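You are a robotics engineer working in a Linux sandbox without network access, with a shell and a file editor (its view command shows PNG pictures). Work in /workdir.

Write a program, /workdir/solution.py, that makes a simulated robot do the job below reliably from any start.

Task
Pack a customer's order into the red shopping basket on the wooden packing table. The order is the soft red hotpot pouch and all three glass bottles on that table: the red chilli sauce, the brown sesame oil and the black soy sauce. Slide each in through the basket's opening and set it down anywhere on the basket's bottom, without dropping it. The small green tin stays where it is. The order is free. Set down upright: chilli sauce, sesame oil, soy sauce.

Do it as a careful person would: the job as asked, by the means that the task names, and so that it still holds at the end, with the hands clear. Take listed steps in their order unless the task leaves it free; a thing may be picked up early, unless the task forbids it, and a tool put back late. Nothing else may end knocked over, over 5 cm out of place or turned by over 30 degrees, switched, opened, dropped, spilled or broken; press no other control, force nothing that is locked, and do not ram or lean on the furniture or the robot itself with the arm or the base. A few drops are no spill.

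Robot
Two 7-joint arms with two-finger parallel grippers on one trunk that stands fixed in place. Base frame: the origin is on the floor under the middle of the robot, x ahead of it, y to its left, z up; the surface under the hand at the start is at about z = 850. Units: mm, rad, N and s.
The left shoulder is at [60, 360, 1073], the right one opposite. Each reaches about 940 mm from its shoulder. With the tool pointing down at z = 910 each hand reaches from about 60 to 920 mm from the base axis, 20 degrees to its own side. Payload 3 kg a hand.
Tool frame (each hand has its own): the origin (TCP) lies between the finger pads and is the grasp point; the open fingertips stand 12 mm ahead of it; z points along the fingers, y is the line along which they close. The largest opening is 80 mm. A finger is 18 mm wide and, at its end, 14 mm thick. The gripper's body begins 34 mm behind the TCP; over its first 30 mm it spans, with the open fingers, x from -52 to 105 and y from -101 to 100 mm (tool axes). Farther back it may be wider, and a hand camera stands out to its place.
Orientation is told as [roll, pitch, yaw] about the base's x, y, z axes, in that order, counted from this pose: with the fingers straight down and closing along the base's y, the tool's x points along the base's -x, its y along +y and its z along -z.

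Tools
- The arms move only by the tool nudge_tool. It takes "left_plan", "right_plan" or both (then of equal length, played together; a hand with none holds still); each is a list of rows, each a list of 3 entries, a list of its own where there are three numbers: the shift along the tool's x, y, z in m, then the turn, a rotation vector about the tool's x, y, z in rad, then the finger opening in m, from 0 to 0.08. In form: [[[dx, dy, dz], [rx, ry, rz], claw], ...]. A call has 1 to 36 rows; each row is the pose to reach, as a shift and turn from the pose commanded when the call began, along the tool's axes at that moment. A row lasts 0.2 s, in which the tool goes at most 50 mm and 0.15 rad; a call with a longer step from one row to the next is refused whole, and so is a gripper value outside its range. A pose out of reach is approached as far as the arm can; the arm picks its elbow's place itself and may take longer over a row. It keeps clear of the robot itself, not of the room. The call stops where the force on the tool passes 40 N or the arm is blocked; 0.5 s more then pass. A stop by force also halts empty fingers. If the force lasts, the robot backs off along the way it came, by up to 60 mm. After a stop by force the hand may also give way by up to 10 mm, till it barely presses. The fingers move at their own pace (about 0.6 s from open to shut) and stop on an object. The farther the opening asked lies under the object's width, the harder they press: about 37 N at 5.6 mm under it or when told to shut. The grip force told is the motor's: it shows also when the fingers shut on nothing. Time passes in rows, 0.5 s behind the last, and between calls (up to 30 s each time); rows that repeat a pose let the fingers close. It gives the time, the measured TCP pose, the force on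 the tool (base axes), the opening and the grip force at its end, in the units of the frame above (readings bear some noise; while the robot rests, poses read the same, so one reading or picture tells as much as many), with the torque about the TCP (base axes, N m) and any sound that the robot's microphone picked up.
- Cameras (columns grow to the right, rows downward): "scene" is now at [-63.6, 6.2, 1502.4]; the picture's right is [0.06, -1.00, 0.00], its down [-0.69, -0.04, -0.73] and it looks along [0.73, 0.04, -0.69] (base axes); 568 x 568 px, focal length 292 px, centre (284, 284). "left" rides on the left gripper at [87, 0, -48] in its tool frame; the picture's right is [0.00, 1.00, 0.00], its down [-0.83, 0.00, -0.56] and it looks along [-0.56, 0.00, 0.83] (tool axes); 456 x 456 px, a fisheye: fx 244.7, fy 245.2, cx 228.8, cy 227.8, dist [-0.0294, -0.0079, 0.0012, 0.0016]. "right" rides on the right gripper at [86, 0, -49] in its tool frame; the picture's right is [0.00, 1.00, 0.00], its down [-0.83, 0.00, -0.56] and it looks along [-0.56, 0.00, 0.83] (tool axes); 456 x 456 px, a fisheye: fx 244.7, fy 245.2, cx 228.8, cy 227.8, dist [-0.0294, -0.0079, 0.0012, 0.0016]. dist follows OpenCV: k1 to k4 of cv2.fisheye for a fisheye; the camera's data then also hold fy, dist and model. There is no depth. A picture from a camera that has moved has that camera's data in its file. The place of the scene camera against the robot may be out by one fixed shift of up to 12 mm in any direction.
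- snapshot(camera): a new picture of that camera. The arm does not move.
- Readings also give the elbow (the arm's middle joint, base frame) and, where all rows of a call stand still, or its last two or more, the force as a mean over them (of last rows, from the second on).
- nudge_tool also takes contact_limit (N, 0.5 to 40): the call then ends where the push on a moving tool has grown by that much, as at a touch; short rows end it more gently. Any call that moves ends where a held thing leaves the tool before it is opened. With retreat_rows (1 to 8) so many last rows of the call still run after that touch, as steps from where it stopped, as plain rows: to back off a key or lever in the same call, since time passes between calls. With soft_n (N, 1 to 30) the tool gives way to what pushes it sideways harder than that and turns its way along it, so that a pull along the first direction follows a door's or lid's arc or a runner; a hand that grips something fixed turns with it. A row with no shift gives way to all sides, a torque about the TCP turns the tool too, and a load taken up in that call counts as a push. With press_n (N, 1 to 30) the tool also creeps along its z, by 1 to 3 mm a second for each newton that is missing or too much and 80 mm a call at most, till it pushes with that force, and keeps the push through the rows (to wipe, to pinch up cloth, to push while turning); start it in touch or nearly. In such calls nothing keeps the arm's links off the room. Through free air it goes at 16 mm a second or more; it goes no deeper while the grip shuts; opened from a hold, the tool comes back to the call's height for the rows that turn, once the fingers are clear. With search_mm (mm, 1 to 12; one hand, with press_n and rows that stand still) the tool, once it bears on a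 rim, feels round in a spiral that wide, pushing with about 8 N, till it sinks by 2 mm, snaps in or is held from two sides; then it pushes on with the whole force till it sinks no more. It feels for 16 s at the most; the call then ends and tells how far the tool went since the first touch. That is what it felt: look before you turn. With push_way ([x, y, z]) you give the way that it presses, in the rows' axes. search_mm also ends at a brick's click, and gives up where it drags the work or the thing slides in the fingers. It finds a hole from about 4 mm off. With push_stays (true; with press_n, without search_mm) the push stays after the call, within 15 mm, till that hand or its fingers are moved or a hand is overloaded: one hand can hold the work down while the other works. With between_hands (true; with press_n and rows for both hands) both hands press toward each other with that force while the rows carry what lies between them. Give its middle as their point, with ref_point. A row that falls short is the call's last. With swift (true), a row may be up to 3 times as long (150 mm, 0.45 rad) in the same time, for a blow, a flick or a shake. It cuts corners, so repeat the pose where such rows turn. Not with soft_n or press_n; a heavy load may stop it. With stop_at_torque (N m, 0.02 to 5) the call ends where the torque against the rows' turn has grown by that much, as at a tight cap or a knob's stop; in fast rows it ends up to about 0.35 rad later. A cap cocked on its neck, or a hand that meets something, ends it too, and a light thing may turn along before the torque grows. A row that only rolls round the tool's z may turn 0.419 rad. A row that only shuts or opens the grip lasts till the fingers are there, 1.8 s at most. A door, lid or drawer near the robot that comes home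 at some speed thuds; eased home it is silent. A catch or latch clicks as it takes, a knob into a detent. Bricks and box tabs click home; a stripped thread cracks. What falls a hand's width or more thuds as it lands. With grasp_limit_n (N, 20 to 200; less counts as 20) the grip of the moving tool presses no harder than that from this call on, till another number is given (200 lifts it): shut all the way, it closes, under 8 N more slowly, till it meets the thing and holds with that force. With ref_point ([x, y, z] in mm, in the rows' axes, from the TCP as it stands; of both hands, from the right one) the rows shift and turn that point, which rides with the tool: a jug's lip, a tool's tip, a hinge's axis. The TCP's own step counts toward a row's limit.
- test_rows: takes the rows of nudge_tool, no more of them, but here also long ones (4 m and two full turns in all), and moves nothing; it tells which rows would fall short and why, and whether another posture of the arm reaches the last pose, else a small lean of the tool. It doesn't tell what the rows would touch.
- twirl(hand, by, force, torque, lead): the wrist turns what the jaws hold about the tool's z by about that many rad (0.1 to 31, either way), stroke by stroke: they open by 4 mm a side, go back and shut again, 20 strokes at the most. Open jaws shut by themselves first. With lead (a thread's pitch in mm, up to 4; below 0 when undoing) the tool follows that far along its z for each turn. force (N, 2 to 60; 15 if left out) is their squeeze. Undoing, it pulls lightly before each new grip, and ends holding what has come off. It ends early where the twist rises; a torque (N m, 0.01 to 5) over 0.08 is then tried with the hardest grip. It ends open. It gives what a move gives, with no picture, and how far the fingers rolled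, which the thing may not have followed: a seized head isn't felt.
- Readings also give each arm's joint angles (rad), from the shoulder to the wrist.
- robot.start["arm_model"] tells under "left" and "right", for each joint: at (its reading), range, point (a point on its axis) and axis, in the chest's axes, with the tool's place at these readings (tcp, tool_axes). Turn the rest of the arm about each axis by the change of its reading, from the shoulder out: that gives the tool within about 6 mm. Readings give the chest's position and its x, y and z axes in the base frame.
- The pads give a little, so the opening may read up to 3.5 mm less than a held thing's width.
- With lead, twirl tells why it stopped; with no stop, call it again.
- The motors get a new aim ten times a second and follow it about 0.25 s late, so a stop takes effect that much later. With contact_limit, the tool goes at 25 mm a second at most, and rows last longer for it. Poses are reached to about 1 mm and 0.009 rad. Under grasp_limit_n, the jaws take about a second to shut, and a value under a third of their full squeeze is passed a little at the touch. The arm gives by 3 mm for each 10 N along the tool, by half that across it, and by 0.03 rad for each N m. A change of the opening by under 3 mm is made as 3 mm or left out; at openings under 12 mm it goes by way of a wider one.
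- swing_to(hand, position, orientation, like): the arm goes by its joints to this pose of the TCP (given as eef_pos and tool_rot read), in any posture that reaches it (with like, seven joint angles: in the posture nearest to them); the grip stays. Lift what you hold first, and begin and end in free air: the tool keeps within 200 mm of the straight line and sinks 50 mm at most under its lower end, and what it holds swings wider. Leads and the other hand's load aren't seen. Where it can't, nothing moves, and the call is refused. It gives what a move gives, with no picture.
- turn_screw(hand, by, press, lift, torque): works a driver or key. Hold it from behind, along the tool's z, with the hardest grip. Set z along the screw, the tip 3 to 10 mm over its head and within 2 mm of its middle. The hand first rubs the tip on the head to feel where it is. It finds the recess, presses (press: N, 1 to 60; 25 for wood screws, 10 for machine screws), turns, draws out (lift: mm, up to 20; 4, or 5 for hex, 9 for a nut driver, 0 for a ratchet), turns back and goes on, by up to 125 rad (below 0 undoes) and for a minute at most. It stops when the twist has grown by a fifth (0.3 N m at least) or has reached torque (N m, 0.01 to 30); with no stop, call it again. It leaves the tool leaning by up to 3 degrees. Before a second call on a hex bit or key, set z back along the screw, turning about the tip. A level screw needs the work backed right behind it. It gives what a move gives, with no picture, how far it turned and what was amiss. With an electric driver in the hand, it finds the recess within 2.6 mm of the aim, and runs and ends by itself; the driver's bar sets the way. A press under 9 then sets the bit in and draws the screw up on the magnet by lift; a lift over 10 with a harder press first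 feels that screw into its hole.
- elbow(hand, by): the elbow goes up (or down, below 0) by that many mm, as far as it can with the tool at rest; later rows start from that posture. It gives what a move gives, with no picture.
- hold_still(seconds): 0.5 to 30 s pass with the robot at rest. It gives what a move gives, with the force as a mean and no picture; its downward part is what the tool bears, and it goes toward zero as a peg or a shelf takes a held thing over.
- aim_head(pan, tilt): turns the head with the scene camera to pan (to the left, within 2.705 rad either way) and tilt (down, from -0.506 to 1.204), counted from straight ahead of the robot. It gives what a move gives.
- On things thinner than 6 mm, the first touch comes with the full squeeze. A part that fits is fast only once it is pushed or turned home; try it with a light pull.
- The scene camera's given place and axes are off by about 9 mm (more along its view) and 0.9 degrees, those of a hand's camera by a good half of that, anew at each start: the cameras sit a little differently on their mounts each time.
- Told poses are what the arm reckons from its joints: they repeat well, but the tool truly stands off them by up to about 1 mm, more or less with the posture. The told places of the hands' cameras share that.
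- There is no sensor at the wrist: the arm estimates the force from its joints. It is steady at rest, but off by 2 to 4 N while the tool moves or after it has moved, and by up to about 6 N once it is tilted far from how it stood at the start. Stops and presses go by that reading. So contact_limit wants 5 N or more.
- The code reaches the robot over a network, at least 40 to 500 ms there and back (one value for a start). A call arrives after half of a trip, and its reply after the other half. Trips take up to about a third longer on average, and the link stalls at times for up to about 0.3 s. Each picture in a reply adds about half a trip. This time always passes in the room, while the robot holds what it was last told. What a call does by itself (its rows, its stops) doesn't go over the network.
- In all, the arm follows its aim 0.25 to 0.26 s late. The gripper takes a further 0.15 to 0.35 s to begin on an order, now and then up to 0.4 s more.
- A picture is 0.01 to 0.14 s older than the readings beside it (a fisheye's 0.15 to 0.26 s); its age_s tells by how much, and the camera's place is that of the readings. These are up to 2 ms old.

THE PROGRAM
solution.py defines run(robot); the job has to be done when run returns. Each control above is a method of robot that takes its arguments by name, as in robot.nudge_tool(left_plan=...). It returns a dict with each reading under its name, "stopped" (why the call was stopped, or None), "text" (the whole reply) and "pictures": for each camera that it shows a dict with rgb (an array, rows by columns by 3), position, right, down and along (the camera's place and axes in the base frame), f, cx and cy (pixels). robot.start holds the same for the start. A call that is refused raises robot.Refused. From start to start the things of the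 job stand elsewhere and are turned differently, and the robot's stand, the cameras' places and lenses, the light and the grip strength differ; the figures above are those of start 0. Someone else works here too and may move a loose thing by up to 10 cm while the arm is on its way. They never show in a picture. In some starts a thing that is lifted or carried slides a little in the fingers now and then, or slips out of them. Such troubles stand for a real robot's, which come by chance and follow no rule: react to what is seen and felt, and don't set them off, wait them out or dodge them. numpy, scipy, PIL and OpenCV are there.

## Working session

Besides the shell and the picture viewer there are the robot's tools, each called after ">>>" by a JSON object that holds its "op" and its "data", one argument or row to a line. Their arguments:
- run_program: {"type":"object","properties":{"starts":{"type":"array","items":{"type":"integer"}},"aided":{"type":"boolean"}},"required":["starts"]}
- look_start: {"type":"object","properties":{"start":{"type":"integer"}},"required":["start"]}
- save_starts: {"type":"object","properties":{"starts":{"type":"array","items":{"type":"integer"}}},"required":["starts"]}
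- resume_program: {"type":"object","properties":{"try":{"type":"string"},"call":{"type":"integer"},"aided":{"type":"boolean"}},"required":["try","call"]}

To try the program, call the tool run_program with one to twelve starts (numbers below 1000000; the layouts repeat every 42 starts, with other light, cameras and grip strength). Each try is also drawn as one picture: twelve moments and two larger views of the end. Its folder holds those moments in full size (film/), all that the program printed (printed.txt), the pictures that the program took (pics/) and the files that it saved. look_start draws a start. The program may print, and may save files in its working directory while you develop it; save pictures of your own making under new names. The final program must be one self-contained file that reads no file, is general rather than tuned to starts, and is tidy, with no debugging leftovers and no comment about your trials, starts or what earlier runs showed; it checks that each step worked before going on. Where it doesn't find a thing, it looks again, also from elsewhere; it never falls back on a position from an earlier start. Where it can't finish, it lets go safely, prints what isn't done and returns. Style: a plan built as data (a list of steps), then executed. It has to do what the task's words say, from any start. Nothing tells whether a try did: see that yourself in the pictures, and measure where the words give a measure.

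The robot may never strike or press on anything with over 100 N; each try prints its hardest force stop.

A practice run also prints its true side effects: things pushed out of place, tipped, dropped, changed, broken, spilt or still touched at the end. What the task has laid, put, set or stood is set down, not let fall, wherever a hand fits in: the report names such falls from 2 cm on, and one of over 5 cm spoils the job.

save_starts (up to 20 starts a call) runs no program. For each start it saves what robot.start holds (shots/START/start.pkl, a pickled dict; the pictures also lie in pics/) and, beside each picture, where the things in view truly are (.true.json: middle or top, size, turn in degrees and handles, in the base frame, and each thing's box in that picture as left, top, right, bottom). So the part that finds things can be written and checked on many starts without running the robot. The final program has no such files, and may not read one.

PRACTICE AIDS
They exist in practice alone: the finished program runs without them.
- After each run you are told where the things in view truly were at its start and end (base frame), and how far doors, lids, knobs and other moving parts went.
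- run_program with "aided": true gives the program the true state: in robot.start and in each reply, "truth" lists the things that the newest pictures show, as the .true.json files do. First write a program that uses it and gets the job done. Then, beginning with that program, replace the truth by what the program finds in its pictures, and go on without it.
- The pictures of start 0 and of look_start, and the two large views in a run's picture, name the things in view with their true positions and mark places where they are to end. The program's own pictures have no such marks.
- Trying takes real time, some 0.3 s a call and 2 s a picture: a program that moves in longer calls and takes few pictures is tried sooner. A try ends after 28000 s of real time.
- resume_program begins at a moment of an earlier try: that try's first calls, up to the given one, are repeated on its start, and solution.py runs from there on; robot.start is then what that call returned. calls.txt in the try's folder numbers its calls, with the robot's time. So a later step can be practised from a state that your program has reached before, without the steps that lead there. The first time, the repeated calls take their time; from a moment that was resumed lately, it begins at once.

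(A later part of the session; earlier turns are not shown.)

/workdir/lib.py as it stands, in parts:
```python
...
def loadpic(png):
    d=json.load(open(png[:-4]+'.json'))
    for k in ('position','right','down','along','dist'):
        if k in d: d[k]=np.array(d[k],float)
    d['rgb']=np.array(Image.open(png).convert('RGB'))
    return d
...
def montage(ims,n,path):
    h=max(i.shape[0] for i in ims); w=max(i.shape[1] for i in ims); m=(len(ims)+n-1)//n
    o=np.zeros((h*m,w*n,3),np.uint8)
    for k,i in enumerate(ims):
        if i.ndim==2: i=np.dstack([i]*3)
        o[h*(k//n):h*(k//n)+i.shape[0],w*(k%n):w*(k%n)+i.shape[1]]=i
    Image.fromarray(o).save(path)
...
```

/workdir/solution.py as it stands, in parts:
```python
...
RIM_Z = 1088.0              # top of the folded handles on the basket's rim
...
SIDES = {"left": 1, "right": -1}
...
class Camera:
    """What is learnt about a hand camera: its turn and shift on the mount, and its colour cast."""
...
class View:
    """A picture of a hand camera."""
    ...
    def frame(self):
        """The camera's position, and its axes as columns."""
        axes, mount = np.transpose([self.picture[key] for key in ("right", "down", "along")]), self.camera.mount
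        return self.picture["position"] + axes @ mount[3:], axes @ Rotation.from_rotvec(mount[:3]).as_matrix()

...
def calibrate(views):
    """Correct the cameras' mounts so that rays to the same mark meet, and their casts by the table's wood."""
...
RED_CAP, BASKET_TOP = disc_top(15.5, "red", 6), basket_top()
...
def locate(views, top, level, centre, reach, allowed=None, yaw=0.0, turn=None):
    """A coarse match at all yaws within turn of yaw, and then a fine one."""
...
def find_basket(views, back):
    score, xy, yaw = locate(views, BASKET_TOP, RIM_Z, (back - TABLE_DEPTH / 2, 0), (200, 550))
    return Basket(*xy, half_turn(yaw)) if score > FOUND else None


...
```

```bash
cd /workdir && cmp solution.py final_v3.py && cmp solution.py runs/025_start202/solution.py && echo "solution.py is the tested file" && python3 - <<'EOF'
import numpy as np
R={202:((677,-304,34),[(807,-282),(741,-327),(678,-235),(592,-335)]),
208:((707,-178,177),[(743,-236),(823,-240),(747,-125),(610,-151)]),
244:((677,-304,34),[(809,-282),(743,-329),(684,-235),(606,-349)]),
2102:((634,-303,166),[(764,-277),(530,-222),(503,-327),(700,-362)]),
2945:((716,-242,83),[(776,-209),(673,-114),(783,-133),(706,-365)]),
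4206:((755,-113,113),[(761,21),(656,-24),(687,-94),(810,-217)]),
12614:((670,-62,77),[(698,-195),(719,-117),(589,-168),(689,46)]),
42017:((619,-248,52),[(500,-307),(640,-313),(588,-376),(702,-169)]),
84031:((677,-322,163),[(623,-364),(580,-234),(655,-257),(774,-363)]),
210033:((695,-129,160),[(639,-168),(564,-145),(600,-35),(771,-118)]),
420038:((744,-173,34),[(876,-151),(808,-196),(814,-60),(641,-236)]),
840025:((805,-170,90),[(859,-129),(861,-51),(747,-53),(753,-269)])}
for s,((x,y,a),P) in R.items():
    z=[(complex(*p)-complex(x,y))*np.exp(-1j*np.radians(a)) for p in P]
    print(s,[(round(c.real),round(c.imag)) for c in z], all(abs(c.real)<170-32 and abs(c.imag)<104-32 for c in z))
EOF
cat > e50.py <<'EOF'
from ds import *
from lib import loadpic
G=[g for g in sorted(glob.glob('runs/025_start202/pics/*.png')) if '/000_' not in g]
C={h:Camera() for h in SIDES}; V=[View(C[g[:-4].split('_')[-1]],loadpic(g)) for g in G]
calibrate(V[:16]); b=find_basket(V[:16],1030); print(b)
ims=[]
for i in range(16,len(V)):
    v=V[i]; p=v.frame()[0]
    if 'right' in G[i] and p[2]>1400 and np.hypot(p[0]-790,p[1]+330)<130:
        r=[locate(u,BASKET_TOP,RIM_Z,(b.x,b.y),120,yaw=b.yaw,turn=.4) for u in ([v],V[i-2:i+1])]
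        print(G[i][-13:],p.round(),*['| %.2f %s %.2f'%(s,(xy-(b.x,b.y)).round(),y-b.yaw) for s,xy,y in r])
        if r[0][0]<.45 and len(ims)<1: ims=[u.rgb for u in V[i-2:i+1]]
if ims: montage(ims,3,'v/a.png')
EOF
python3 e50.py
```

```text
solution.py is the tested file
202 [(120, -54), (40, -55), (39, 57), (-88, 22)] True
208 [(-39, 56), (-119, 56), (-37, -55), (98, -22)] True
244 [(122, -56), (41, -58), (44, 53), (-84, 2)] True
2102 [(-120, -57), (121, -53), (121, 55), (-78, 41)] True
2945 [(40, -56), (122, 58), (116, -53), (-123, -5)] True
4206 [(121, -58), (121, 56), (44, 55), (-117, -10)] True
12614 [(-123, -57), (-43, -60), (-122, 55), (110, 6)] True
42017 [(-120, 57), (-38, -57), (-120, -54), (113, -17)] True
84031 [(39, 56), (118, -56), (40, -56), (-105, 11)] True
210033 [(39, 56), (118, 60), (121, -56), (-68, -36)] True
420038 [(122, -56), (40, -55), (121, 55), (-121, 5)] True
840025 [(41, -54), (119, -56), (117, 58), (-99, 52)] True
Basket(x=np.float64(676.3847891291), y=np.float64(-301.48424482344626), yaw=np.float64(0.5924398363012116))
065_right.png [ 702. -283. 1441.] | 0.56 [-4. -3.] -0.01 | 0.53 [ 0. -2.] 0.01
097_right.png [ 713. -288. 1446.] | 0.10 [-1.  0.] 0.01 | 0.10 [-4.  0.] -0.01
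160_right.png [ 716. -320. 1452.] | 0.09 [ 0. -5.] 0.03 | 0.19 [2. 0.] -0.01
299_right.png [ 716. -226. 1430.] | 0.52 [-1. -1.] 0.00 | 0.53 [-1. -1.] 0.00
```

View /workdir/runs/025_start202/film.png

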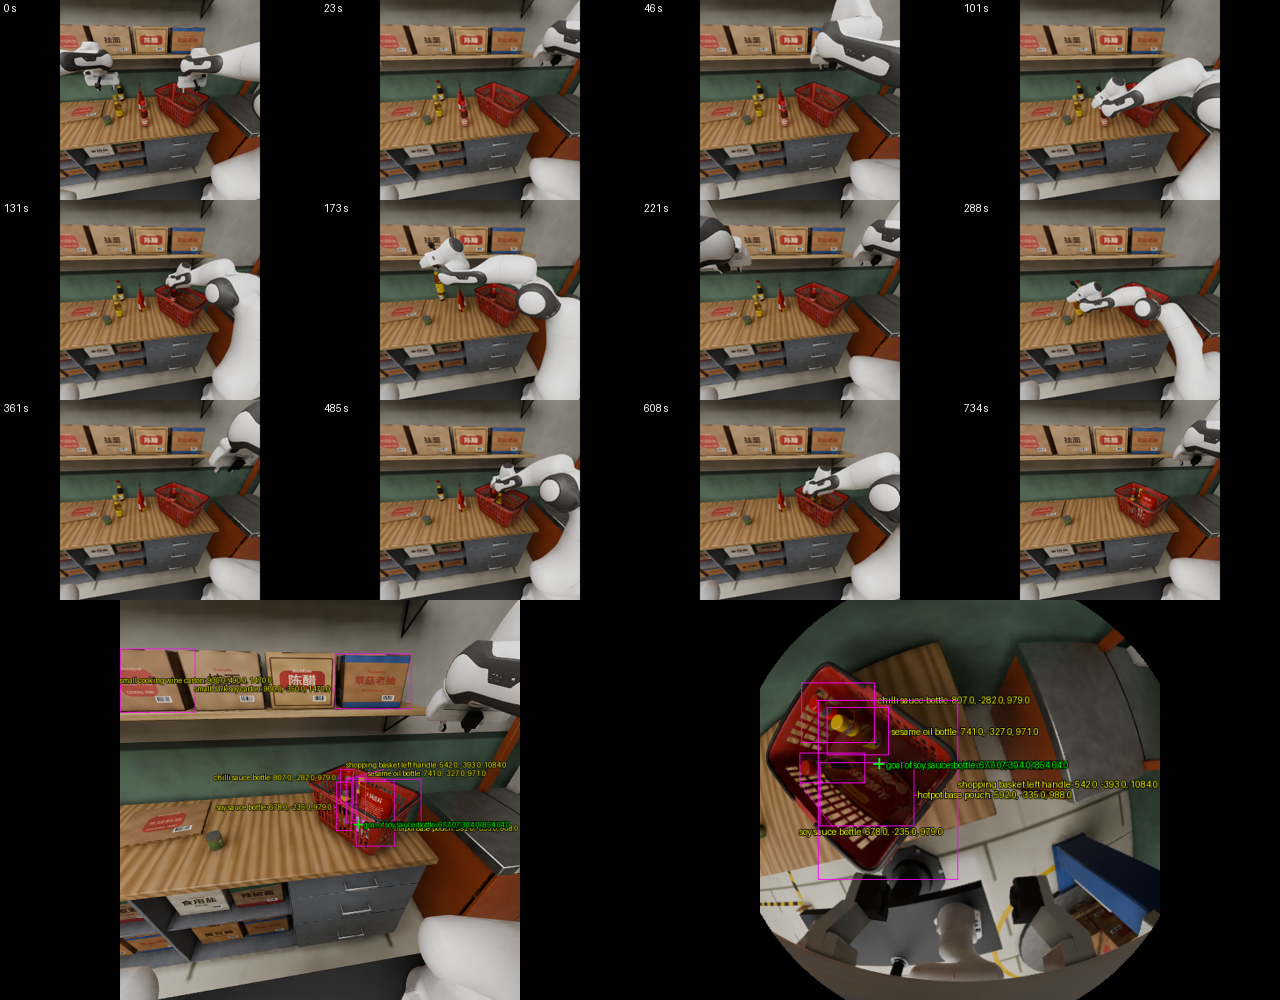

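View /workdir/v/a.png

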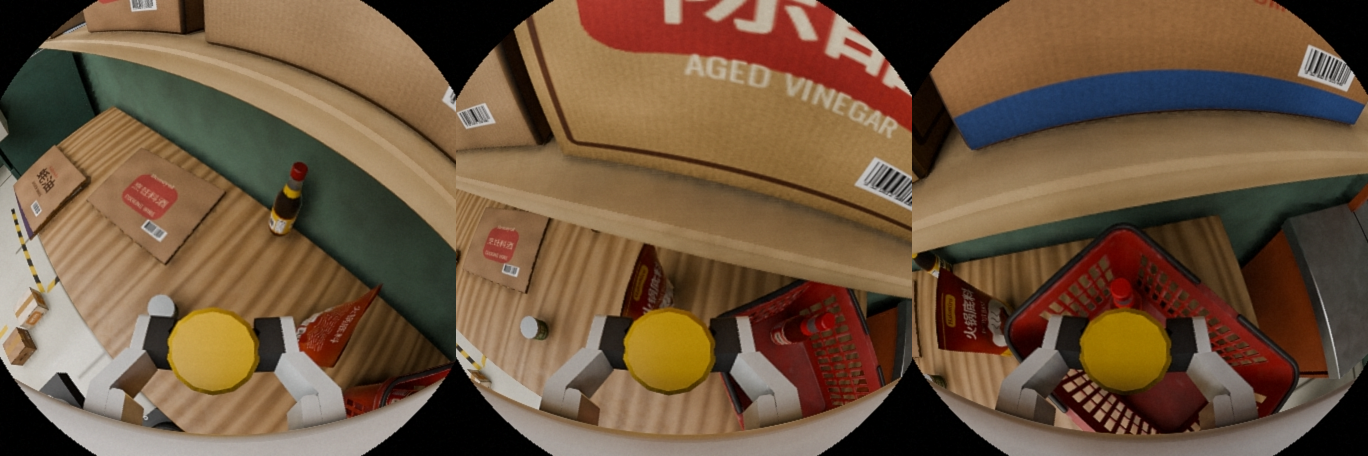

